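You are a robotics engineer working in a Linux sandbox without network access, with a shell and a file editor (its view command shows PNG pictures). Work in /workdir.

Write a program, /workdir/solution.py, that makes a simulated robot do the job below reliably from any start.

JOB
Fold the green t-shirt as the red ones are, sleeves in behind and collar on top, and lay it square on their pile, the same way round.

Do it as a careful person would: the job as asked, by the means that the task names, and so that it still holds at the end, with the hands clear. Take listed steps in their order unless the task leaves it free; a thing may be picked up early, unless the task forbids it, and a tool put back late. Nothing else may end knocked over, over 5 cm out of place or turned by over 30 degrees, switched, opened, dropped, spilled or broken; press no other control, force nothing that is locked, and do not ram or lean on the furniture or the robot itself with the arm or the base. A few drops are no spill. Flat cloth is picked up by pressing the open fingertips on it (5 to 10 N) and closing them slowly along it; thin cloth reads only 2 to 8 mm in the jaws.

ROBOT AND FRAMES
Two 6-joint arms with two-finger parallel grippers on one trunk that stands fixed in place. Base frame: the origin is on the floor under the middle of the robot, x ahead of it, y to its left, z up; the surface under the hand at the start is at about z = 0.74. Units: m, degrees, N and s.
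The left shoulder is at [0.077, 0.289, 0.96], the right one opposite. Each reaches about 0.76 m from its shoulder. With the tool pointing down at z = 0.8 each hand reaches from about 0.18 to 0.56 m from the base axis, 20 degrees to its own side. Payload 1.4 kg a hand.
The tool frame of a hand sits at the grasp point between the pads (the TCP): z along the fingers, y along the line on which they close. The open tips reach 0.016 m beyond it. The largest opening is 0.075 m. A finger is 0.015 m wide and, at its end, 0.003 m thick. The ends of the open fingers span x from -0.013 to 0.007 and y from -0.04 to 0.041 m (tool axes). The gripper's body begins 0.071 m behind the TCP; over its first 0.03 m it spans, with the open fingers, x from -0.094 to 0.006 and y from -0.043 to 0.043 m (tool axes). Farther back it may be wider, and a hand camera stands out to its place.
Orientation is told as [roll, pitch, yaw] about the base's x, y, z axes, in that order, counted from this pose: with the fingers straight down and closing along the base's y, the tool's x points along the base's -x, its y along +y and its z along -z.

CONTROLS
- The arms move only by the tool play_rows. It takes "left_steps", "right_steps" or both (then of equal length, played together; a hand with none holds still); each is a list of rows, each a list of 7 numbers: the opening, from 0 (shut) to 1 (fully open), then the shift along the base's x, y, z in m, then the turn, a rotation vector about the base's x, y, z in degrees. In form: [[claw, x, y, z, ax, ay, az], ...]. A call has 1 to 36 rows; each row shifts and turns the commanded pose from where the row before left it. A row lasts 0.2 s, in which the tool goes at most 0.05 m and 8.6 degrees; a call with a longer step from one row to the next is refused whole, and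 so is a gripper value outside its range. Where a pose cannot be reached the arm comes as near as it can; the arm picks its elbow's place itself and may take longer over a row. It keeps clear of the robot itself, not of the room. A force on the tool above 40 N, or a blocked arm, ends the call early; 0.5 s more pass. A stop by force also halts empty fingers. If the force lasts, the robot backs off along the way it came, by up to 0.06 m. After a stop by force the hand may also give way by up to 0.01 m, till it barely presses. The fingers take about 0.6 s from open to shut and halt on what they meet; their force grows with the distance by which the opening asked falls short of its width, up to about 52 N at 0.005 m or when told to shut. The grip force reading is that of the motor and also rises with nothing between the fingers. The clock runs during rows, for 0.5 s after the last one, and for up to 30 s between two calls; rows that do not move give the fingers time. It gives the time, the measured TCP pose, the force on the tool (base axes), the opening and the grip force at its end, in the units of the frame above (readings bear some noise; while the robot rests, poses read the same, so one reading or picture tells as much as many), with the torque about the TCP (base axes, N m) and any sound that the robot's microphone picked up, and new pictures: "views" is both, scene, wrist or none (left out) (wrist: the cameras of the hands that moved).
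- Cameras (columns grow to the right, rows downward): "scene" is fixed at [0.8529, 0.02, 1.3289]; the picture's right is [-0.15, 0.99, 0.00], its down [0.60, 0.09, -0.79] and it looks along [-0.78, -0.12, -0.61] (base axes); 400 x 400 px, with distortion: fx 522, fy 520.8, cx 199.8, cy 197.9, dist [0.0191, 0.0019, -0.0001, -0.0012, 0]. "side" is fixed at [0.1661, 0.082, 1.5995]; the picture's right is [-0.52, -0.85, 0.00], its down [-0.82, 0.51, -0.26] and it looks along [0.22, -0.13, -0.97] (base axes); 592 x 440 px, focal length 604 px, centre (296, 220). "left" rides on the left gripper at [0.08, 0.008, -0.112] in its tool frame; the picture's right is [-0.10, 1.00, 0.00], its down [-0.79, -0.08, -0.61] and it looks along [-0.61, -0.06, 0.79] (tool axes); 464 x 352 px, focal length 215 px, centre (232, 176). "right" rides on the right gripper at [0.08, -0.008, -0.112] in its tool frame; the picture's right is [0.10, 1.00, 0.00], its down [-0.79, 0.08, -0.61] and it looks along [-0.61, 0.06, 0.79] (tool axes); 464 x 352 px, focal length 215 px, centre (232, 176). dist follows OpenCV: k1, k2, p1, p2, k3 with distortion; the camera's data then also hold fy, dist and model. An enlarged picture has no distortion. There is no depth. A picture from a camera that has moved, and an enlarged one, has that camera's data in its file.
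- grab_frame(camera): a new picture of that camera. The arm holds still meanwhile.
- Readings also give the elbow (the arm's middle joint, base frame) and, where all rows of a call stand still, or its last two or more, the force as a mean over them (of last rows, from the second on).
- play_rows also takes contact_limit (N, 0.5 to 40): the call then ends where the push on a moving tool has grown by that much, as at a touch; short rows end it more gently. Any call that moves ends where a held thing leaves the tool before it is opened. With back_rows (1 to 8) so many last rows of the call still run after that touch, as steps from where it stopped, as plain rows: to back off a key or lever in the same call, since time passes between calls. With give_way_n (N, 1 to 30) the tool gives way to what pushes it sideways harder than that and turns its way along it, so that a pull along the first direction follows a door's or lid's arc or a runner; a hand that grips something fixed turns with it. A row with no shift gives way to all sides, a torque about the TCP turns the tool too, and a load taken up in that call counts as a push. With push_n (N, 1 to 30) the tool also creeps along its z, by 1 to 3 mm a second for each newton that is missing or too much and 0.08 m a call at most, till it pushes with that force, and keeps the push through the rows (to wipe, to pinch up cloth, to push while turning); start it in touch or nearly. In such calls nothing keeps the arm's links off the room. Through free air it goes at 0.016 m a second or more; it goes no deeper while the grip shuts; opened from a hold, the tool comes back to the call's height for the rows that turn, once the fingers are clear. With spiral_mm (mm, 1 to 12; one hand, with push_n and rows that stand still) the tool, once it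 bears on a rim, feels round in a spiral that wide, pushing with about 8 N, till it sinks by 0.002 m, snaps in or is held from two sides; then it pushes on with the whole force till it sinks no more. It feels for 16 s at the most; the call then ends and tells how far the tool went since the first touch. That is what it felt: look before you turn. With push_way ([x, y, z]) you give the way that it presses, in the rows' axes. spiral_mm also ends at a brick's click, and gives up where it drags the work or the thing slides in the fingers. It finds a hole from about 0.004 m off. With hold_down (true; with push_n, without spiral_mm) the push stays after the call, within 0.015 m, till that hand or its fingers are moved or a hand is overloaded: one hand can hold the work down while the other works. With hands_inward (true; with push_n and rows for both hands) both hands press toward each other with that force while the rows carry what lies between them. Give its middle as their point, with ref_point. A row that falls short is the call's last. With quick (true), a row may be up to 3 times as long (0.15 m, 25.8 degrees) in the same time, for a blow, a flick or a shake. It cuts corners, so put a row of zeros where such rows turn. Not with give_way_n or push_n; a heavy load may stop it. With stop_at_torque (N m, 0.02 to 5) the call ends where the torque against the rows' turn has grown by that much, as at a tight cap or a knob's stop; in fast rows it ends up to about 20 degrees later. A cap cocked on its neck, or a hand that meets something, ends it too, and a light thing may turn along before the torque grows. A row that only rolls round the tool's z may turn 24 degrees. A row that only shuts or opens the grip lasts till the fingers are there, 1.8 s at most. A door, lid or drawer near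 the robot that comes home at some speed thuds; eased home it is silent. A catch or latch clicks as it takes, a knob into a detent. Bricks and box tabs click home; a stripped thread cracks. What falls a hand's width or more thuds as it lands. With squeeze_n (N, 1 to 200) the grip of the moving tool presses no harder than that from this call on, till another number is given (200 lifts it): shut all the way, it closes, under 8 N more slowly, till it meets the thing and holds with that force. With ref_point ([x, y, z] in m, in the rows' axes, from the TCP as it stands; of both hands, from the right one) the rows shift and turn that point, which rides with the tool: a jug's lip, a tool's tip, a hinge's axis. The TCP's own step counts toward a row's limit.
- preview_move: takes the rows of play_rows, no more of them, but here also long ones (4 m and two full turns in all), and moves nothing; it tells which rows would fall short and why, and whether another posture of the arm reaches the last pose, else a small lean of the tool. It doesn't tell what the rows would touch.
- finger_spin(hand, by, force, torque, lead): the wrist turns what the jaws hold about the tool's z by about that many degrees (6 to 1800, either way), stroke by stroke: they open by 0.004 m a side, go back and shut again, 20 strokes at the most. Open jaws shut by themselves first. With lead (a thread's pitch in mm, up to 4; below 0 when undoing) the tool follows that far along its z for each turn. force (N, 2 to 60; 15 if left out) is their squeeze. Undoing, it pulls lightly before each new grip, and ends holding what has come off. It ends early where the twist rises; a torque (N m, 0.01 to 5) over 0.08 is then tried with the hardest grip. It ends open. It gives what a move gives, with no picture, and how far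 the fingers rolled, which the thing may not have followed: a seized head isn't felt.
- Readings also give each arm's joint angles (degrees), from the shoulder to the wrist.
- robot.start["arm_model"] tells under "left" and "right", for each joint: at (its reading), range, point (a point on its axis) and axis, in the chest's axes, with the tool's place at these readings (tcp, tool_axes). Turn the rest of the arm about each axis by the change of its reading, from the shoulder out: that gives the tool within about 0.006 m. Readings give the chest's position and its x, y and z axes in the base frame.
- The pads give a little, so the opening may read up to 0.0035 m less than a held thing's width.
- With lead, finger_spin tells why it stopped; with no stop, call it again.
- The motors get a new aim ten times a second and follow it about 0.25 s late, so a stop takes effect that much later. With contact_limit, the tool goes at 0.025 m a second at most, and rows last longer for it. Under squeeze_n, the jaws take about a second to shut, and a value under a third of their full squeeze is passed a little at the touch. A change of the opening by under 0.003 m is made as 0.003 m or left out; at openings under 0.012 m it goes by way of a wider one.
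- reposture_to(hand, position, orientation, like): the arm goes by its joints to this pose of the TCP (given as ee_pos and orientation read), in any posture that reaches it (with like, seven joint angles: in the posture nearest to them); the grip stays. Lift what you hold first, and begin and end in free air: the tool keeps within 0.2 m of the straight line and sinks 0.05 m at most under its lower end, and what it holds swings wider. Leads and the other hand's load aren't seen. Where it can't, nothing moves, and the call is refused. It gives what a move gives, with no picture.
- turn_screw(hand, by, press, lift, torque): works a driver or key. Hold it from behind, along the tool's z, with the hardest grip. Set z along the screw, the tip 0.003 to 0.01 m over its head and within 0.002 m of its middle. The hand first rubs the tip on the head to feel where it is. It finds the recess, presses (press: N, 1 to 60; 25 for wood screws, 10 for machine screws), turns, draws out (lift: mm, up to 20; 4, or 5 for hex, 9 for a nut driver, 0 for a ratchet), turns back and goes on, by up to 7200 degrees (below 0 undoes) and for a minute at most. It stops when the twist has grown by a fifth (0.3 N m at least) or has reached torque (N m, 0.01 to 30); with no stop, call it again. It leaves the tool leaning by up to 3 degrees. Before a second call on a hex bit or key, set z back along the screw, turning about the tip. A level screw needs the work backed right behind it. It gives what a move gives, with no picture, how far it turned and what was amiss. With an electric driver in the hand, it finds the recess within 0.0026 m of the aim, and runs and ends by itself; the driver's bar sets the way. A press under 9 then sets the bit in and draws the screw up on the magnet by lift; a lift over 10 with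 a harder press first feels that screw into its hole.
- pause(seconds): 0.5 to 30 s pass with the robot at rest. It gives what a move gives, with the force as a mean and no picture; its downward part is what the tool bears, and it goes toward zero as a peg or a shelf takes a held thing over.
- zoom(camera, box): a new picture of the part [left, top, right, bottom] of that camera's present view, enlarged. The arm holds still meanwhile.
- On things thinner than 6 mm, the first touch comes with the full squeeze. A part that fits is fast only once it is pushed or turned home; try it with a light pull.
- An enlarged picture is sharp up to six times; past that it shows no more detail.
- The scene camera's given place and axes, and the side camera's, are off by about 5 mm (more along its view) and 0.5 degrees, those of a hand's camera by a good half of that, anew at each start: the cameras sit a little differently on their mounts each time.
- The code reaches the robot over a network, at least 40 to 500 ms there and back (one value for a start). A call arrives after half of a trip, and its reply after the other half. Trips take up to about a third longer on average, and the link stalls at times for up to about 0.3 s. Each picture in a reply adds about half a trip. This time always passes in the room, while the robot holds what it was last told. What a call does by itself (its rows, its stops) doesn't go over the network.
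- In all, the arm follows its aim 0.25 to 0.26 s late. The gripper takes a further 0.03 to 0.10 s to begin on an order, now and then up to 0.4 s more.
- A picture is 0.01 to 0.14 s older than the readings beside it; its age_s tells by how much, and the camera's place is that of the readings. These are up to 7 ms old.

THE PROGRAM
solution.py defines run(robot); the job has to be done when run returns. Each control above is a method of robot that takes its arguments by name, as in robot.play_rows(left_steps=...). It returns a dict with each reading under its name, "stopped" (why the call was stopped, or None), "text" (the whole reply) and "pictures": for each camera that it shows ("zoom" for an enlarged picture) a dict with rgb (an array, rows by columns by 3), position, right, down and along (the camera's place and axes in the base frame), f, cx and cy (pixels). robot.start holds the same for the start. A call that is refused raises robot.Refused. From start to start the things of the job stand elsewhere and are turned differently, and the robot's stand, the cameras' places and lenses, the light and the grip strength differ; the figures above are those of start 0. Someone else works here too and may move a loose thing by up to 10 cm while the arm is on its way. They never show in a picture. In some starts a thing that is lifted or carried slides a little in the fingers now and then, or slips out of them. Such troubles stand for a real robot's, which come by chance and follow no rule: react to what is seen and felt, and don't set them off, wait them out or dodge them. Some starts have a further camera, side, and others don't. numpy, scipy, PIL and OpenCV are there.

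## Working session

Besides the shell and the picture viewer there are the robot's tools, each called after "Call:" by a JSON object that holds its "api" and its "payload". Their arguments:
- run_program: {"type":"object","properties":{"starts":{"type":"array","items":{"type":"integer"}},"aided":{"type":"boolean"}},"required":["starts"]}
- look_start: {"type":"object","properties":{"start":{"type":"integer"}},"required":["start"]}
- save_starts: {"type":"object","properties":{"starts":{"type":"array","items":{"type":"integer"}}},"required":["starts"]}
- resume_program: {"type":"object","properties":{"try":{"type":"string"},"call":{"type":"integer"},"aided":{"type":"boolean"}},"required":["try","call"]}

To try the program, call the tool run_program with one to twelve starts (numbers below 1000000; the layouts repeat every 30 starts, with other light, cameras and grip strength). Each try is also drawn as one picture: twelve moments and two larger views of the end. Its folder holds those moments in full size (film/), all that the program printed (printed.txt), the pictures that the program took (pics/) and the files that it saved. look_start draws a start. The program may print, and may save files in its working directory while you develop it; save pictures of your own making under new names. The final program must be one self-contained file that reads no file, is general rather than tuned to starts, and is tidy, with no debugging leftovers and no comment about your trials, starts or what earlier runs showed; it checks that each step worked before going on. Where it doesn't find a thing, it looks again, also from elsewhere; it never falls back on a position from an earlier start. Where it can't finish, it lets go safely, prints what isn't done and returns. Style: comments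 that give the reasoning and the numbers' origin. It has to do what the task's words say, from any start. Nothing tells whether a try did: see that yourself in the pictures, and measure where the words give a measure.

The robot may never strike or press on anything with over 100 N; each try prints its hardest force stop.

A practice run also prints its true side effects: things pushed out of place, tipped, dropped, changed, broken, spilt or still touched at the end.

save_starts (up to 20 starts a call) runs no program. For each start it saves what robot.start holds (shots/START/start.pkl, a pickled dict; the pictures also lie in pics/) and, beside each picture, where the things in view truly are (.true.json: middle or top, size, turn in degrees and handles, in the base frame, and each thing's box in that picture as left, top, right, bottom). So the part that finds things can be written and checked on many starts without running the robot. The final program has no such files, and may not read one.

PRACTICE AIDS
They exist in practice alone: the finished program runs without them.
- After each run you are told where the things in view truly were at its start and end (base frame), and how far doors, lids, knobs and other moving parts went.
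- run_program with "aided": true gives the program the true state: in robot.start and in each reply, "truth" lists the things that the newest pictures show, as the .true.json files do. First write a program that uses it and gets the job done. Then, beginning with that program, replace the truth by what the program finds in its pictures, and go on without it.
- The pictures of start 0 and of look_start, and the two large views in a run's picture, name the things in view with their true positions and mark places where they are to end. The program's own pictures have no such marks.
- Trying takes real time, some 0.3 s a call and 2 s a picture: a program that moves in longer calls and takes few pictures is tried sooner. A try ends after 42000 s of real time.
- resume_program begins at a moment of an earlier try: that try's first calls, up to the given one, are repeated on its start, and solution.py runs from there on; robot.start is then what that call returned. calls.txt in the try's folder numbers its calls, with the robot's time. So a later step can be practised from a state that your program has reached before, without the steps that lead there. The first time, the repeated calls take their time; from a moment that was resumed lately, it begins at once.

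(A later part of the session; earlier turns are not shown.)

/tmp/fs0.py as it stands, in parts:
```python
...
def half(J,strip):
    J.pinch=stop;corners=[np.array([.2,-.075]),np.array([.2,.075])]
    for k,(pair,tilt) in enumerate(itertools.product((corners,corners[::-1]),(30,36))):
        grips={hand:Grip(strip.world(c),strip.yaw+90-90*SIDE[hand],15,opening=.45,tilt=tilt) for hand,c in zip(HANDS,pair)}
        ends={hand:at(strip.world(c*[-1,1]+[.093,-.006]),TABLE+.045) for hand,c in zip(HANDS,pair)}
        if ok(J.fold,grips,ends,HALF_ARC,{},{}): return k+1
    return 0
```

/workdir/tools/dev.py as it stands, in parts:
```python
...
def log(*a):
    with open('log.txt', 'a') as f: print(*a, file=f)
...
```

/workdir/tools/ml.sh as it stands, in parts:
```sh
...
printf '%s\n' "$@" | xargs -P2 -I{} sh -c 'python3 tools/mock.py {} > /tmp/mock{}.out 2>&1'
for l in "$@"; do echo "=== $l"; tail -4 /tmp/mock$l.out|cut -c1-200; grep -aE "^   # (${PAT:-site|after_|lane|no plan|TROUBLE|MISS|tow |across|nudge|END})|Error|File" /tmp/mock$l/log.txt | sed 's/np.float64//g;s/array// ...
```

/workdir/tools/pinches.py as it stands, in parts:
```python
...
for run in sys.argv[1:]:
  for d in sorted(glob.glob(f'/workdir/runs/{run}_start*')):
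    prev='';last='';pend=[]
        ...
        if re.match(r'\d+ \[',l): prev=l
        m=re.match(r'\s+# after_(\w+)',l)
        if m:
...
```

View /workdir/v/a.png

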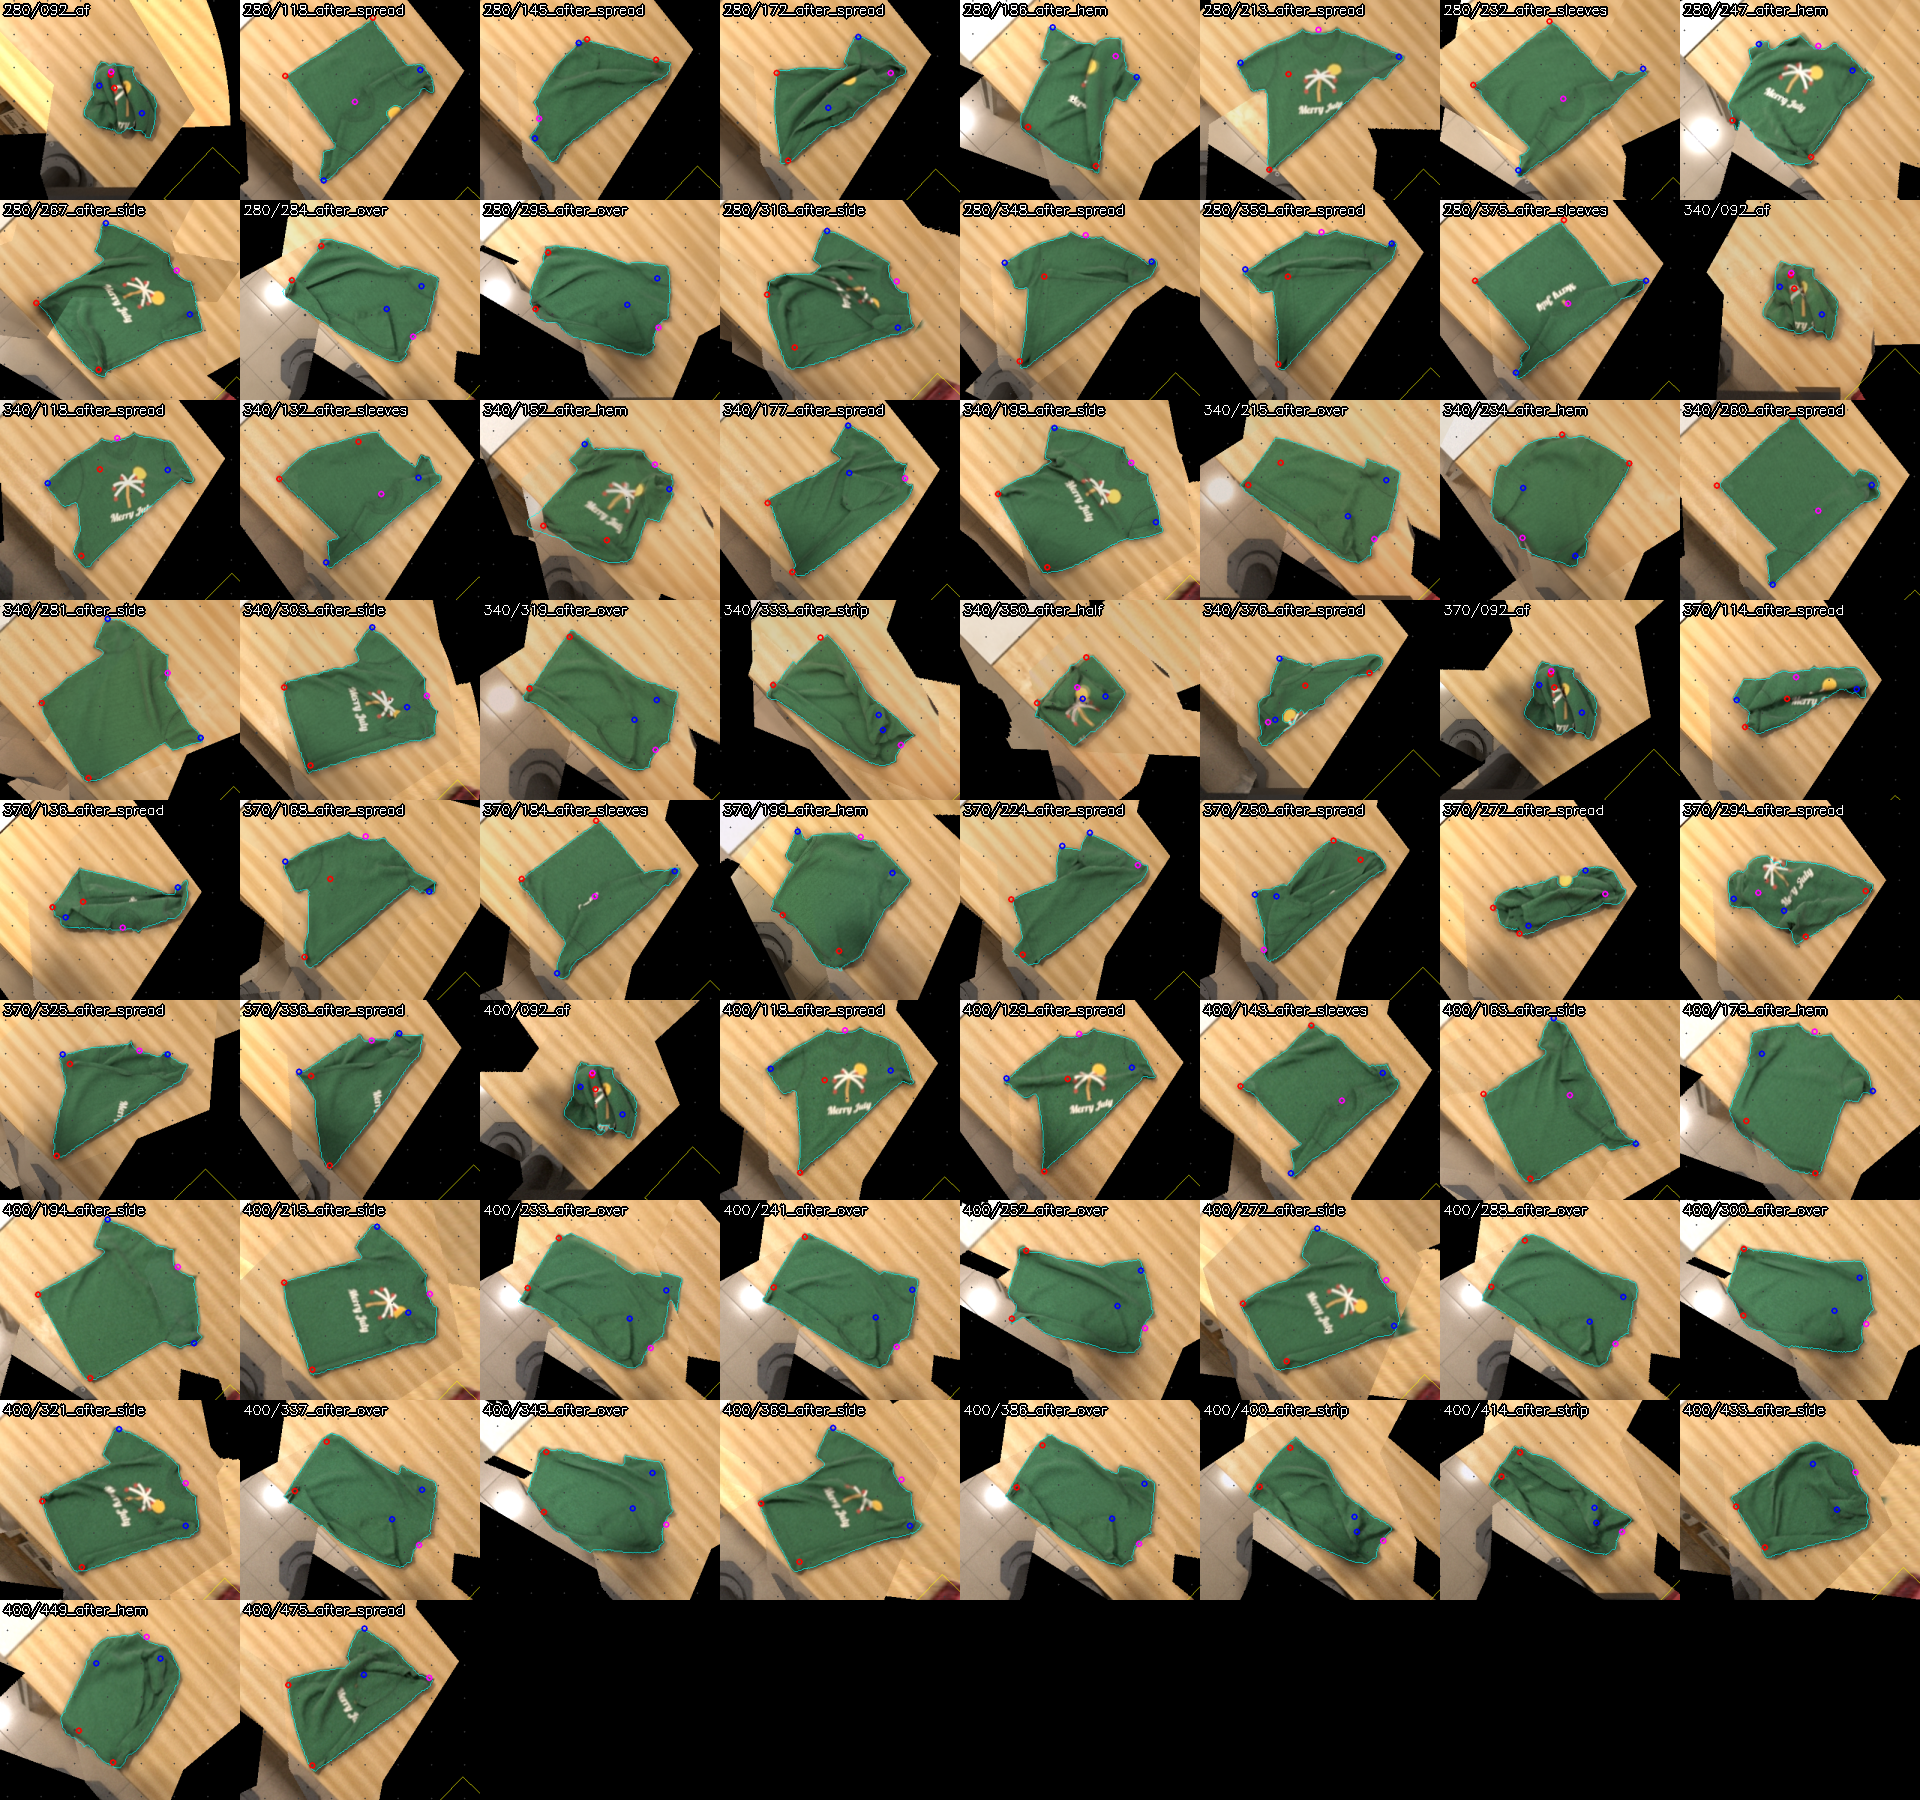

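```bash
cd /workdir; for n in 340 400; do grep -aE "# (site|lane|after_|stretch)" runs/032_start$n/log.txt | sed 's/np.float64//g;s/array//g;s/^   # //' | cut -c1-110 | awk '/^after|^site/{printf "\n"} {printf "%s | ", $0}' | cut -c1-260 | head -16; echo; done; grep -a "!!" runs/032_start370/log.txt | cut -c1-250 | head -3; grep -a "# room" runs/032_start400/log.txt | cut -c1-400; grep -a "# room" runs/032_start267/log.txt | cut -c1-400;  grep -a "# site" runs/032_start267/log.txt
```

```text
site spread [ 0.424 -0.32 ] 40.0 0.051 | 
site hem [ 0.369 -0.05 ] -26.0 0.027 | 
site side [ 0.353 -0.33 ] 30.0 0.023 | 
site over [ 0.378 -0.11 ] -38.0 0.011 | 
after_start 2 0.0346 | lane [ 0.424 -0.32 ] 40.0 {'left': 0.39, 'right': 0.34} | stretch 0.373 0.364 [0.0035, 0.0031] | stretch 0.403 0.383 [0.0035, 0.0031] | stretch 0.433 0.399 [0.0035, 0.0035] | 
after_spread 2 0.0904 | lane [ 0.424 -0.32 ] 40.0 {'left': 0.39, 'right': 0.31} | stretch 0.435 0.41 [0.0027, 0.0035] | 
after_sleeves 2 0.0988 | lane [ 0.369 -0.05 ] -26.0 {'left': 0.29, 'right': 0.41} | stretch 0.285 0.265 [0.0031, 0.0047] | stretch 0.315 0.278 [0.0031, 0.0047] | 
after_hem 4 0.0966 | lane [ 0.353 -0.33 ] 30.0 {'left': 0.48, 'right': 0.39} | lane [ 0.374 -0.317] 30.0 {'left': 0.48, 'right': 0.36} | lane [ 0.424 -0.32 ] 40.0 {'left': 0.39, 'right': 0.32} | stretch 0.413 0.403 [0.0027, 0.0023] | stretch 0.443 0.419 [0.002
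after_spread 2 0.0993 | lane [ 0.353 -0.33 ] 30.0 {'left': 0.48, 'right': 0.39} | stretch 0.34 0.332 [0.0035, 0.0023] | stretch 0.37 0.351 [0.0035, 0.0023] | stretch 0.4 0.365 [0.0035, 0.0023] | 
after_side 4 0.1328 | lane [ 0.378 -0.11 ] -38.0 {'left': 0.24, 'right': 0.36} | stretch 0.36 0.361 [0.002, 0.0031] | stretch 0.39 0.388 [0.002, 0.0031] | stretch 0.42 0.403 [0.002, 0.0031] | stretch 0.45 0.414 [0.002, 0.0031] | 
after_over 2 0.1065 | lane [ 0.353 -0.33 ] 30.0 {'left': 0.48, 'right': 0.39} | lane [ 0.374 -0.317] 30.0 {'left': 0.48, 'right': 0.36} | lane [ 0.369 -0.05 ] -26.0 {'left': 0.29, 'right': 0.41} | stretch 0.285 0.252 [0.0035, 0.0043] | 
after_hem 4 0.1085 | lane [ 0.353 -0.33 ] 30.0 {'left': 0.48, 'right': 0.39} | lane [ 0.374 -0.317] 30.0 {'left': 0.48, 'right': 0.36} | lane [ 0.353 -0.33 ] 30.0 {'left': 0.48, 'right': 0.38} | lane [ 0.374 -0.317] 30.0 {'left': 0.48, 'right': 0.36} | lane [ 
after_spread 2 0.1136 | lane [ 0.369 -0.05 ] -26.0 {'left': 0.29, 'right': 0.41} | lane [ 0.392 -0.061] -26.0 {'left': 0.27, 'right': 0.39} | lane [ 0.353 -0.33 ] 30.0 {'left': 0.48, 'right': 0.39} | stretch 0.34 0.333 [0.0023, 0.0035] | stretch 0.37 0.355 [0.
after_side 4 0.1305 | lane [ 0.353 -0.33 ] 30.0 {'left': 0.48, 'right': 0.38} | stretch 0.35 0.346 [0.0035, 0.0035] | stretch 0.38 0.364 [0.0035, 0.0035] | stretch 0.41 0.376 [0.0035, 0.0035] | 
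after_side 4 0.1198 | lane [ 0.378 -0.11 ] -38.0 {'left': 0.24, 'right': 0.36} | stretch 0.36 0.357 [0.0035, 0.0031] | stretch 0.39 0.38 [0.0035, 0.0031] | stretch 0.42 0.391 [0.0035, 0.0031] | 


site spread [ 0.424 -0.32 ] 40.0 0.048 | 
site hem [ 0.359 -0.05 ] -26.0 0.027 | 
site side [ 0.353 -0.33 ] 30.0 0.022 | 
site over [ 0.373 -0.11 ] -36.0 0.012 | 
after_start 2 0.0333 | lane [ 0.424 -0.32 ] 40.0 {'left': 0.39, 'right': 0.33} | stretch 0.394 0.387 [0.0032, 0.0029] | stretch 0.424 0.408 [0.0032, 0.0029] | stretch 0.454 0.427 [0.0032, 0.0029] | 
after_spread 2 0.0966 | lane [ 0.424 -0.32 ] 40.0 {'left': 0.39, 'right': 0.32} | lane [ 0.443 -0.304] 40.0 {'left': 0.39, 'right': 0.29} | lane [ 0.353 -0.33 ] 30.0 {'left': 0.48, 'right': 0.39} | lane [ 0.374 -0.317] 30.0 {'left': 0.48, 'right': 0.37} | lane
after_spread 2 0.0924 | lane [ 0.424 -0.32 ] 40.0 {'left': 0.39, 'right': 0.32} | stretch 0.435 0.407 [0.0032, 0.0034] | 
after_sleeves 2 0.1017 | lane [ 0.359 -0.05 ] -26.0 {'left': 0.3, 'right': 0.42} | lane [ 0.382 -0.061] -26.0 {'left': 0.27, 'right': 0.39} | lane [ 0.353 -0.33 ] 30.0 {'left': 0.48, 'right': 0.39} | stretch 0.34 0.322 [0.0029, 0.0034] | stretch 0.37 0.339 [0.
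after_side 4 0.1109 | lane [ 0.353 -0.33 ] 30.0 {'left': 0.48, 'right': 0.39} | lane [ 0.374 -0.317] 30.0 {'left': 0.48, 'right': 0.37} | lane [ 0.359 -0.05 ] -26.0 {'left': 0.3, 'right': 0.42} | stretch 0.285 0.268 [0.0034, 0.0032] | stretch 0.315 0.279 [0.00
after_hem 2 0.1222 | lane [ 0.353 -0.33 ] 30.0 {'left': 0.48, 'right': 0.39} | lane [ 0.374 -0.317] 30.0 {'left': 0.48, 'right': 0.37} | lane [ 0.353 -0.33 ] 30.0 {'left': 0.48, 'right': 0.39} | stretch 0.34 0.322 [0.0034, 0.004] | stretch 0.37 0.337 [0.0034, 
after_side 2 0.139 | lane [ 0.353 -0.33 ] 30.0 {'left': 0.48, 'right': 0.39} | stretch 0.35 0.341 [0.0032, 0.0034] | stretch 0.38 0.355 [0.0032, 0.0038] | 
after_side 4 0.1268 | lane [ 0.373 -0.11 ] -36.0 {'left': 0.25, 'right': 0.37} | stretch 0.36 0.359 [0.0031, 0.0025] | stretch 0.39 0.379 [0.0031, 0.0025] | stretch 0.42 0.387 [0.0031, 0.0025] | 
after_over 2 0.111 | lane [ 0.353 -0.33 ] 30.0 {'left': 0.48, 'right': 0.39} | lane [ 0.374 -0.317] 30.0 {'left': 0.48, 'right': 0.37} | lane [ 0.359 -0.05 ] -26.0 {'left': 0.3, 'right': 0.42} | lane [ 0.382 -0.061] -26.0 {'left': 0.27, 'right': 0.39} | 
after_over 2 0.1078 | lane [ 0.353 -0.33 ] 30.0 {'left': 0.48, 'right': 0.39} | lane [ 0.374 -0.317] 30.0 {'left': 0.48, 'right': 0.37} | lane [ 0.353 -0.33 ] 30.0 {'left': 0.48, 'right': 0.39} | lane [ 0.374 -0.317] 30.0 {'left': 0.48, 'right': 0.36} | lane [
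after_over 2 0.0978 | lane [ 0.353 -0.33 ] 30.0 {'left': 0.48, 'right': 0.39} | stretch 0.34 0.329 [0.0036, 0.0043] | stretch 0.37 0.341 [0.0036, 0.0043] | 

107 [122.4|1192] play_rows l4:[ 0.457 -0.056  1.119] F[-1.5, 0.9, -0.9] w0.0446 r4:[ 0.577 -0.475  0.888] F[-1.4, 0.3, 0.2] w0.0454 |!! right hand out of reach, approached as far as the arm can: row 3 (row 3: the arm can't take that pose from this po
129 [158.7|1693] play_rows l4:[ 0.456 -0.057  1.121] F[-2.1, -0.2, -0.7] w0.0446 r4:[ 0.579 -0.47   0.882] F[-1.4, 0.6, -0.7] w0.045 |!! right hand out of reach, approached as far as the arm can: row 3 (row 3: the arm can't take that pose from this p
265 [392.4|4293] play_rows l4:[ 0.456 -0.058  1.117] F[-1.7, 0.0, -1.5] w0.045 r4:[ 0.574 -0.471  0.894] F[-2.6, 0.4, 0.7] w0.0446 |!! right hand out of reach, approached as far as the arm can: row 3 (row 3: the arm can't take that pose from this pos
   # room 872 {'left': array([-0.011,  0.01 ,  0.008]), 'right': array([0.003, 0.002, 0.001])} {'centre': array([ 0.498, -0.471]), 'yaw': np.float64(-45.0), 'size': array([0.784, 1.12 ])} {'centre': array([ 0.125, -0.588]), 'yaw': -43.66778564453125, 'size': array([0.21 , 0.186])}
   # room 1208 {'left': array([0.006, 0.007, 0.003]), 'right': array([ 0.023,  0.003, -0.006])} {'centre': array([ 0.636, -0.372]), 'yaw': np.float64(0.0), 'size': array([0.8  , 1.112])} {'centre': array([ 0.45 , -0.716]), 'yaw': 0.0, 'size': array([0.208, 0.188])}
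   # site spread [ 0.308 -0.07 ] -2.0 0.0
   # site hem [0.318 0.03 ] -14.0 0.0
   # site side [ 0.27 -0.08] 0.0 0.0
   # site over [ 0.27 -0.08] 0.0 0.0
```

```bash
cd /workdir; sed -n 1,40p src/c_rig.py; sed -n 124,237p src/c_rig.py
```

```text
# ---------------------------------------------------------------- moving

# The platform that bears the arms: its front, top and half width, and how far each ball
# of `body` must keep from it. These are the bounds at which preview_move objects.
PLATFORM = np.array([0.175, 0.93, 0.45])
PLATFORM_MARGINS = np.array([0.025, 0, 0, 0.072, 0, 0, 0, 0, 0.016, 0.072, 0.05, 0.05, 0.05, 0])
WRIST_TURN = 105    # the last joint's range, less what its offset may take
CLEAR = 0.02        # the gap between the arms below which the robot may refuse to go on
PARKED = np.array([-5, -5, 95, 80, 90, 0], float)      # high, drawn in, before its own shoulder


def stance(yaw, lean):
    """Tool axes for fingers closing across `yaw`, their tips swung toward `lean` by its length in degrees."""
    return Rotation.from_rotvec([lean[1], -lean[0], 0], degrees=True).as_matrix() @ rz(yaw) @ DOWN


class Rig:
    """The robot with its calibration. Postures (q) are joint readings;
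    poses are the true place of the fingertips and the tool's true axes."""

    def __init__(self, robot):
        self.robot, self.reply = robot, robot.start
        self.calibration = Calibration()
        self.shift = {hand: np.zeros(3) for hand in HANDS}
        self.aim = {hand: self.posture(hand) for hand in HANDS}     # what the motors were last told
        self.doubt = 0                                              # how far off that may be
        self.grip = {hand: float(self.width(hand) > 0.02) for hand in HANDS}
        self.walls = []     # pairs of a point on the wall and its normal into the room
        self.block = None   # the pile's Box and the height of its top

    def posture(self, hand):
        return np.delete(self.reply[hand + "_joint angles"], 2)

    def width(self, hand):
        return self.reply[hand + "_gripper_width"]

    def holds(self, hand):
        """Shut fingers read 0 with nothing between them, and 1 mm or more with a single hem."""
        for hand in set(HANDS) - {camera}:
            view.hide(*body(hand, self.posture(hand)))
        return view

    def rows(self, hand, postures, grips):
        poses = [forward(hand, q) for q in (self.aim[hand], *postures)]
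        return [[float(grip), *(p1 - p0).tolist(), *Rotation.from_matrix(R1 @ R0.T).as_rotvec(degrees=True).tolist()]
                for (p0, R0), (p1, R1), grip in zip(poses, poses[1:], grips)]

    def play(self, postures, grips=None):
        """Plays one row for each posture (hand -> list). Rows are steps, so one that falls short
        leaves the aim that much in doubt; past 12 mm in all, going on could end in a blow.
        A hand that has lost its cloth goes on; one that has met something does not."""
        count, first = len(next(iter(postures.values()))), 0
        grips = {hand: np.broadcast_to((grips or {}).get(hand, self.grip[hand]), count) for hand in postures}
        while first < count:
            last = min(first + 36, count)
            steps = {hand + "_steps": self.rows(hand, postures[hand][first:last], grips[hand][first:last]) for hand in postures}
            rows = np.vstack(list(steps.values()))
            length = max(norm(rows[:, 1:4]).max() / 0.0495, norm(rows[:, 4:]).max() / 8.5)
            if length > 3:
                raise Trouble("a step is too long")
            self.reply = self.robot.play_rows(quick=bool(length > 1), **steps)
            text, stopped = self.reply["text"], self.reply["stopped"]
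            cut = re.search(r"(?:out of reach|stopped).*?row (\d+)", text)
            first = first + max(1, int(cut[1])) if cut else last
            self.doubt += sum(float(short) + 0.002 for short in re.findall(r"short by ([\d.]+) m", text))
            for hand in postures:
                self.aim[hand] = self.posture(hand) if stopped else postures[hand][first - 1]
                self.grip[hand] = float(grips[hand][first - 1])
            if re.search("force|blocked", str(stopped)) or self.doubt > 0.012:
                raise Trouble("an arm was held up on its way")

    def reset(self, postures):
        """Sends the arms to postures outright and not in steps, so that their aim is known again."""
        for hand, q in postures.items():
            p, R = forward(hand, q)
            self.reply = self.robot.reposture_to(hand=hand, position=p.tolist(), like=np.insert(q, 2, 0).tolist(),
                                                 orientation=Rotation.from_matrix(R @ DOWN).as_euler("xyz", degrees=True).tolist())
            self.aim[hand] = self.posture(hand) if self.reply["stopped"] else q
            trace("reset", hand, self.posture(hand) - q)
        self.doubt = 0

    def shove(self, rises, grip=None):
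        """Moves hands (hand -> m) straight up or down, from wherever they are."""
        count = max(3, math.ceil(max(map(abs, rises.values())) / 0.02))
        self.grip.update({} if grip is None else dict.fromkeys(rises, grip))
        self.reply = self.robot.play_rows(**{hand + "_steps": [[self.grip[hand], 0, 0, float(rise) / count, 0, 0, 0]] * count
                                             for hand, rise in rises.items()})

    def lag(self, hand):
        """How far the fingertips are from where they were told to be."""
        return self.tip(hand, self.aim[hand]) - self.tip(hand)

    def arrives(self, hand):
        """In free air a hand ends within 6 mm of its aim, though at full stretch it may take a second more."""
        if norm(self.lag(hand)) > 0.011:
            self.reply = self.robot.pause(seconds=1)
        return norm(self.lag(hand)) < 0.016

    def spaced(self, routes, speed):
        """Routes (hand -> equally many postures) cut into rows at about `speed` m/s.
        The joints go straight from posture to posture, so they stay in their ranges."""
        if any(q is None for route in routes.values() for q in route):
            raise Trouble("a place on the way is out of reach")
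        routes = {hand: np.array([self.aim[hand], *route]) for hand, route in routes.items()}
        knots = np.arange(len(next(iter(routes.values()))))
        fine = np.linspace(0, knots[-1], 4 * knots[-1] + 1)
        rows = np.full(len(fine) - 1, 1e-4)
        for hand, route in routes.items():
            poses = [forward(hand, q) for q in np.array([np.interp(fine, knots, joint) for joint in route.T]).T]
            tips = np.array([p + R @ TIP for p, R in poses]) + self.shift[hand]
            shift, sinks = norm(np.diff(tips, axis=0)), -np.diff(tips[:, 2])
            # The last centimetres above the table go slowly, since a touch at over 3 cm/s is a knock.
            rows = np.maximum(rows, sinks / (0.2 * (0.03 + 3 * (tips[1:, 2] - TABLE - 0.005).clip(0))))
            turns = Rotation.from_matrix([R for _, R in poses])
            turn = np.degrees((turns[1:] * turns[:-1].inv()).magnitude())
            rows = np.maximum(rows, np.maximum(shift / (0.2 * speed), turn / min(20, max(8, 45 * speed))))
        clock = np.r_[0, np.cumsum(rows)]
        stops = np.interp(np.linspace(0, clock[-1], math.ceil(clock[-1]) + 1)[1:], clock, fine)
        return {hand: list(np.array([np.interp(stops, knots, joint) for joint in route.T]).T)
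                for hand, route in routes.items()}

    def move(self, routes, speed=0.24, grips=None, rest=0):
        self.play({hand: path + path[-1:] * rest for hand, path in self.spaced(routes, speed).items()}, grips)

    def keep_clear(self, routes, start=None):
        """Whether the arms keep clear of each other and of the walls along the routes."""
        def room(both):
            return min(gap(dict(zip(HANDS, both))), *(self.off_walls(*body(*arm)) for arm in zip(HANDS, both)))
        count = len(next(iter(routes.values())))
        start = dict(self.aim, **(start or {}))
        knots = np.stack([[start[hand], *routes.get(hand, [start[hand]] * count)] for hand in HANDS], 1)
        least = min(CLEAR, room(knots[0]) - 1e-6)
        return all(room(both) >= least for a, b in zip(knots, knots[1:])
                   for both in np.linspace(a, b, math.ceil(np.abs(b - a).max() / 12) + 1)[1:])

    def travel(self, goals, grips=None, rest=0):
        """Takes empty hands to postures: straight, one after the other, or by way of parking."""
        if self.doubt and not any(self.holds(hand) for hand in HANDS):
            self.reset(dict(self.aim))
        goals = dict(self.aim, **goals)
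        ways = {}
        for hand, goal in goals.items():
            here, halfway = self.aim[hand], [(self.aim[hand] + goal) / 2]
            ways[hand] = [halfway + [goal], [goal, goal], [here, goal]] + [[PARKED, goal]] * (not self.holds(hand))
        for picks in sorted(itertools.product(*(range(len(ways[hand])) for hand in HANDS)), key=sum):
            routes = {hand: ways[hand][pick] for hand, pick in zip(HANDS, picks)}
            routes = {hand: route for hand, route in routes.items() if np.abs(np.array(route) - self.aim[hand]).max() > 0}
            if not routes:
                return
            if self.keep_clear(routes):
                return self.move(routes, 0.45, grips, rest)
        raise Trouble("the arms are in each other's way")
```

```bash
cd /workdir; cat > tools/land.py <<'E'
# first landing and end of each try: size, ends' errors, truth of neck and hem in the pile's frame. usage: land.py RUN...
import sys,glob,re,numpy as np
np.set_printoptions(precision=3,suppress=True,linewidth=200)
num=lambda s:[float(x) for x in re.findall(r'-?\d+\.\d*(?:e-?\d+)?|-?\d+',s.replace('float64',''))]
for run in sys.argv[1:]:
  for d in sorted(glob.glob(f'/workdir/runs/{run}_start*'),key=lambda d:int(d.split('start')[-1])%30):
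    n=int(d.split('start')[-1]);last=None;T=R=None;strip=half=None
    for l in open(d+'/log.txt'):
        if l.startswith('   T'): T=num(l)
        if l.startswith('   R top'): R=num(l)
        m=re.match(r'   # after_(\w+)',l)
        if m: prev,last=last,m[1]
        if l.startswith('   # box'):
            v=num(l)
            if last=='strip': strip=v
            if last=='half': half=v
        if l.startswith('   # lies') and last=='pile' and prev!='pile' and R:
            v=num(l);a=np.radians(R[2]+90);M=np.array([[np.cos(a),np.sin(a)],[-np.sin(a),np.cos(a)]]);P=(np.array(T[:15]).reshape(5,3)[:,:2]-R[:2])@M.T
            print(run,f'{n:4d} L{n%30:<2d} v{n%3} strip {strip[3]:.3f} {strip[4]:.3f} half {half[3]:.3f} | u {v[0]:+.3f} v {v[1]:+.3f} yaw {v[2]:+5.1f} size {v[3]:.3f} {v[4]:.3f} fold {v[0]-v[3]/2+.1085:+.3f} collar {v[0]+v[3]/2-.1205:+.3f} askew {v[5]:.3f} out {v[6]:.3f} chest {v[8]:+.3f} {v[9]:+.3f} | neck {P[4,0]:.3f} {P[4,1]:+.3f} hem {P[:2,0].mean():.3f} {P[:2,1].mean():+.3f}')
E
python3 tools/land.py 028 029 030 032; grep -n "over\b.*0.0[0-9]" old/src_028/f_job.py old/src_029/f_job.py old/src_030/f_job.py | cut -c1-220; cat exp/e18.py; grep -n "" runs/032_start267/calls.txt | sed -n 224,232p | cut -c1-300
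```

```text
028  150 L0  v0 strip 0.408 0.179 half 0.206 | u +0.002 v -0.002 yaw  +1.5 size 0.215 0.189 fold +0.003 collar -0.011 askew 0.011 out 0.003 chest -0.049 -0.027 | neck 0.059 -0.008 hem 0.076 +0.018
028  151 L1  v1 strip 0.413 0.178 half 0.216 | u +0.004 v -0.007 yaw  -3.2 size 0.222 0.186 fold +0.002 collar -0.005 askew 0.012 out 0.006 chest -0.070 -0.010 | neck 0.056 -0.017 hem 0.099 -0.030
028  151 L1  v1 strip 0.414 0.185 half 0.213 | u +0.007 v -0.003 yaw  +1.3 size 0.223 0.193 fold +0.004 collar -0.002 askew 0.008 out 0.004 chest -0.070 -0.016 | neck 0.061 -0.018 hem 0.099 -0.013
028  153 L3  v0 strip 0.421 0.181 half 0.206 | u -0.001 v -0.005 yaw  -1.2 size 0.207 0.189 fold +0.004 collar -0.018 askew 0.018 out 0.003 chest -0.044 -0.023 | neck 0.072 -0.022 hem 0.081 -0.010
028  155 L5  v2 strip 0.419 0.179 half 0.210 | u +0.003 v +0.004 yaw  +1.9 size 0.214 0.186 fold +0.005 collar -0.010 askew 0.012 out 0.006 chest -0.058 -0.016 | neck 0.071 -0.002 hem 0.102 +0.004
028  162 L12 v0 strip 0.422 0.179 half 0.201 | u -0.002 v -0.003 yaw  +0.9 size 0.207 0.194 fold +0.003 collar -0.019 askew 0.019 out 0.005 chest -0.047 -0.014 | neck 0.074 -0.007 hem 0.099 -0.005
028  136 L16 v1 strip 0.415 0.185 half 0.211 | u -0.014 v +0.009 yaw  +9.5 size 0.229 0.188 fold -0.020 collar -0.020 askew 0.036 out 0.004 chest -0.073 -0.014 | neck 0.037 +0.008 hem 0.092 +0.029
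028  144 L24 v0 strip 0.418 0.181 half 0.211 | u +0.001 v -0.003 yaw  +2.8 size 0.222 0.189 fold -0.002 collar -0.008 askew 0.011 out 0.007 chest -0.068 -0.014 | neck 0.049 -0.007 hem 0.104 -0.011
028  146 L26 v2 strip 0.417 0.184 half 0.207 | u +0.007 v +0.001 yaw  +0.4 size 0.213 0.193 fold +0.009 collar -0.007 askew 0.012 out 0.007 chest -0.058 -0.018 | neck 0.071 -0.012 hem 0.108 -0.026
029  180 L0  v0 strip 0.412 0.179 half 0.185 | u -0.009 v +0.002 yaw  +5.7 size 0.204 0.189 fold -0.002 collar -0.027 askew 0.035 out 0.008 chest -0.050 +0.002 | neck 0.084 +0.008 hem 0.077 +0.012
029  181 L1  v1 strip 0.418 0.184 half 0.180 | u -0.003 v -0.006 yaw  -4.4 size 0.210 0.193 fold +0.001 collar -0.019 askew 0.024 out 0.004 chest -0.031 +0.000 | neck 0.094 -0.015 hem 0.069 -0.035
029  182 L2  v2 strip 0.418 0.175 half 0.196 | u +0.003 v -0.020 yaw  -7.1 size 0.205 0.184 fold +0.009 collar -0.015 askew 0.033 out 0.004 chest -0.029 -0.016 | neck 0.093 -0.026 hem 0.084 -0.054
029  183 L3  v0 strip 0.421 0.181 half 0.190 | u -0.004 v -0.007 yaw  -1.4 size 0.220 0.183 fold -0.006 collar -0.014 askew 0.015 out 0.005 chest -0.033 -0.019 | neck 0.093 -0.022 hem 0.065 -0.020
029  187 L7  v1 strip 0.423 0.174 half 0.190 | u -0.008 v -0.018 yaw  -7.0 size 0.203 0.180 fold -0.001 collar -0.027 askew 0.037 out 0.005 chest -0.040 -0.011 | neck 0.078 -0.031 hem 0.074 -0.045
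029  188 L8  v2 strip 0.425 0.188 half 0.192 | u -0.005 v +0.002 yaw  +0.4 size 0.207 0.196 fold +0.000 collar -0.022 askew 0.020 out 0.003 chest -0.039 -0.016 | neck 0.085 +0.007 hem 0.090 -0.004
029  250 L10 v1 strip 0.417 0.169 half 0.181 | u +0.000 v -0.010 yaw  -7.8 size 0.215 0.200 fold +0.001 collar -0.013 askew 0.026 out 0.003 chest -0.029 -0.007 | neck 0.098 -0.012 hem 0.052 -0.048
029  192 L12 v0 strip 0.424 0.176 half 0.184 | u -0.003 v +0.003 yaw  -0.1 size 0.218 0.183 fold -0.004 collar -0.014 askew 0.013 out 0.005 chest -0.031 -0.011 | neck 0.090 -0.008 hem 0.053 -0.011
029  196 L16 v1 strip 0.418 0.184 half 0.184 | u -0.014 v +0.006 yaw  +7.6 size 0.211 0.201 fold -0.011 collar -0.029 askew 0.041 out 0.005 chest -0.036 -0.007 | neck 0.075 +0.021 hem 0.064 +0.013
029  202 L22 v1 strip 0.417 0.186 half 0.186 | u -0.004 v +0.002 yaw  +0.5 size 0.211 0.193 fold -0.001 collar -0.019 askew 0.018 out 0.005 chest -0.038 +0.000 | neck 0.094 +0.009 hem 0.077 -0.018
029  209 L29 v2 strip 0.422 0.183 half 0.188 | u -0.010 v -0.007 yaw  +1.8 size 0.208 0.188 fold -0.005 collar -0.026 askew 0.027 out 0.002 chest -0.031 -0.011 | neck 0.091 -0.016 hem 0.082 -0.021
029  209 L29 v2 strip 0.421 0.178 half 0.189 | u -0.012 v -0.010 yaw  -0.2 size 0.211 0.185 fold -0.009 collar -0.027 askew 0.026 out 0.003 chest -0.027 -0.013 | neck 0.087 -0.008 hem 0.065 -0.031
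030  242 L2  v2 strip 0.421 0.183 half 0.187 | u +0.006 v -0.006 yaw  +1.7 size 0.220 0.192 fold +0.005 collar -0.004 askew 0.008 out 0.005 chest -0.028 -0.012 | neck 0.096 -0.012 hem 0.071 -0.029
030  212 L2  v2 strip 0.422 0.175 half 0.181 | u +0.010 v -0.018 yaw  -2.4 size 0.225 0.191 fold +0.006 collar +0.002 askew 0.021 out 0.005 chest -0.022 +0.003 | neck 0.111 -0.008 hem 0.055 -0.052
030  184 L4  v1 strip 0.411 0.182 half 0.184 | u +0.009 v +0.006 yaw  +7.4 size 0.227 0.187 fold +0.004 collar +0.002 askew 0.026 out 0.004 chest -0.029 -0.017 | neck 0.107 +0.024 hem 0.064 +0.014
030  186 L6  v0 strip 0.417 0.181 half 0.168 | u +0.006 v +0.004 yaw  +3.7 size 0.226 0.189 fold +0.002 collar -0.001 askew 0.015 out 0.003 chest -0.031 -0.008 | neck 0.104 +0.013 hem 0.058 -0.003
030  191 L11 v2 strip 0.421 0.183 half 0.183 | u +0.001 v -0.001 yaw  +2.2 size 0.221 0.194 fold -0.001 collar -0.009 askew 0.013 out 0.004 chest -0.027 -0.014 | neck 0.100 -0.001 hem 0.060 +0.003
030  193 L13 v1 strip 0.414 0.177 half 0.218 | u -0.005 v +0.002 yaw  +1.9 size 0.223 0.181 fold -0.008 collar -0.014 askew 0.017 out 0.007 chest -0.030 -0.010 | neck 0.093 +0.001 hem 0.052 -0.010
030  194 L14 v2 strip 0.420 0.184 half 0.182 | u -0.002 v -0.007 yaw  +2.6 size 0.220 0.196 fold -0.004 collar -0.012 askew 0.017 out 0.004 chest -0.034 -0.011 | neck 0.097 -0.003 hem 0.068 +0.001
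030  226 L16 v1 strip 0.418 0.182 half 0.180 | u -0.008 v +0.016 yaw +10.2 size 0.230 0.193 fold -0.014 collar -0.013 askew 0.040 out 0.004 chest -0.034 -0.007 | neck 0.094 +0.035 hem 0.042 +0.029
030  197 L17 v2 strip 0.418 0.179 half 0.179 | u +0.003 v +0.002 yaw  +4.7 size 0.220 0.181 fold +0.002 collar -0.007 askew 0.018 out 0.003 chest -0.035 -0.010 | neck 0.096 +0.009 hem 0.069 -0.004
030  199 L19 v1 strip 0.418 0.179 half 0.215 | u -0.004 v +0.000 yaw  +0.6 size 0.224 0.192 fold -0.008 collar -0.012 askew 0.014 out 0.003 chest -0.031 +0.005 | neck 0.093 +0.002 hem 0.045 -0.025
030  203 L23 v2 strip 0.406 0.179 half 0.177 | u +0.010 v -0.006 yaw  +1.0 size 0.216 0.189 fold +0.010 collar -0.003 askew 0.012 out 0.003 chest -0.028 -0.012 | neck 0.110 +0.009 hem 0.079 -0.012
030  207 L27 v0 strip 0.408 0.182 half 0.184 | u -0.003 v -0.002 yaw  +3.1 size 0.206 0.193 fold +0.003 collar -0.021 askew 0.026 out 0.008 chest -0.037 -0.009 | neck 0.071 -0.004 hem 0.073 -0.016
032  272 L2  v2 strip 0.426 0.171 half 0.191 | u +0.003 v -0.012 yaw  -1.2 size 0.207 0.183 fold +0.008 collar -0.014 askew 0.016 out 0.005 chest -0.042 -0.022 | neck 0.091 -0.005 hem 0.091 -0.017
032  376 L16 v1 strip 0.412 0.182 half 0.188 | u +0.021 v -0.003 yaw  +7.2 size 0.219 0.198 fold +0.020 collar +0.010 askew 0.033 out 0.005 chest -0.040 -0.003 | neck 0.106 +0.040 hem 0.099 +0.015
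032  286 L16 v1 strip 0.414 0.182 half 0.180 | u +0.013 v -0.010 yaw  +3.7 size 0.214 0.185 fold +0.014 collar -0.001 askew 0.020 out 0.006 chest -0.036 -0.015 | neck 0.103 -0.005 hem 0.083 -0.010
032  406 L16 v1 strip 0.412 0.178 half 0.181 | u +0.018 v -0.011 yaw  +3.9 size 0.222 0.191 fold +0.015 collar +0.009 askew 0.022 out 0.003 chest -0.031 -0.016 | neck 0.109 -0.025 hem 0.085 -0.016
032  436 L16 v1 strip 0.413 0.185 half 0.181 | u +0.009 v -0.004 yaw  +8.4 size 0.215 0.191 fold +0.010 collar -0.004 askew 0.025 out 0.009 chest -0.038 -0.015 | neck 0.099 -0.000 hem 0.086 -0.020
032  346 L16 v1 strip 0.410 0.181 half 0.179 | u +0.017 v -0.013 yaw  +0.1 size 0.215 0.195 fold +0.018 collar +0.004 askew 0.018 out 0.005 chest -0.035 -0.021 | neck 0.112 -0.005 hem 0.091 +0.011
032  256 L16 v1 strip 0.408 0.179 half 0.175 | u +0.012 v -0.000 yaw +13.8 size 0.211 0.180 fold +0.015 collar -0.003 askew 0.039 out 0.008 chest -0.031 -0.016 | neck 0.097 +0.028 hem 0.049 +0.018
032  256 L16 v1 strip 0.413 0.179 half 0.199 | u +0.016 v -0.022 yaw  +4.7 size 0.205 0.187 fold +0.022 collar -0.002 askew 0.030 out 0.006 chest -0.040 -0.015 | neck 0.092 +0.009 hem 0.090 +0.010
032  267 L27 v0 strip 0.418 0.185 half 0.193 | u -0.010 v -0.007 yaw  -0.0 size 0.207 0.190 fold -0.005 collar -0.027 askew 0.027 out 0.007 chest -0.039 -0.011 | neck 0.079 -0.007 hem 0.083 -0.022
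old/src_028/f_job.py:55:        faults = over(0.17 - (left * turned(unit(right), 90)).sum(1)) + over(0.035 - table.depth(pinches).min(0))
old/src_028/f_job.py:56:        faults += over(0.03 - to_pile) + self.firm / 10 * over(-table.depth(cloth).min(0))
old/src_028/f_job.py:71:        "over": Lay(0.33, 0.35, [(-0.025, 0.21), (0.1, 0.26), (0.24, 0.21), (0.33, -0.14), (0.1, -0.26), (-0.025, -0.21)],
old/src_028/f_job.py:669:                           "over": ((0.16, 0), (0.42, 0.5), 0.003),
old/src_029/f_job.py:57:        faults = over(0.17 - (left * turned(unit(right), 90)).sum(1)) + over(0.035 - table.depth(pinches).min(0))
old/src_029/f_job.py:58:        faults += over(0.03 - to_pile) + self.firm / 10 * over(-table.depth(cloth).min(0))
old/src_029/f_job.py:73:        "over": Lay(0.33, 0.35, [(-0.025, 0.21), (0.1, 0.26), (0.24, 0.21), (0.33, -0.14), (0.1, -0.26), (-0.025, -0.21)],
old/src_029/f_job.py:674:                           "over": ((0.16, 0), (0.42, 0.5), 0.003),
old/src_030/f_job.py:57:        faults = over(0.17 - (left * turned(unit(right), 90)).sum(1)) + over(0.035 - table.depth(pinches).min(0))
old/src_030/f_job.py:58:        faults += over(0.03 - to_pile) + self.firm / 10 * over(-table.depth(cloth).min(0))
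old/src_030/f_job.py:74:        "over": Lay(0.33, 0.35, [(-0.025, 0.21), (0.1, 0.26), (0.24, 0.21), (0.33, -0.14), (0.1, -0.26), (-0.025, -0.21)],
old/src_030/f_job.py:677:                           "over": ((0.16, 0), (0.42, 0.5), 0.003),
def overdue(job):
    last=job.history[-1] if job.history else ''
    return time.time()-_T0>(6600 if last in ('over','strip','half','across') else 5000) and last not in ('pile','nudge') or time.time()-_T0>7500
_run=run
def run(robot):
    OVER[1]=-1 if variant(robot) in (212,207,184,191,194,203) else 1
    log('   # OVER',OVER)
    _run(robot)
run=guarded(run)
224:224 328.5 s grab_frame
225:225 329.2 s grab_frame
226:226 333.0 s play_rows
227:227 334.6 s play_rows
228:228 336.1 s play_rows
229:229 337.2 s reposture_to
230:230 339.1 s reposture_to
231:231 341.3 s play_rows
232:232 341.8 s grab_frame
```

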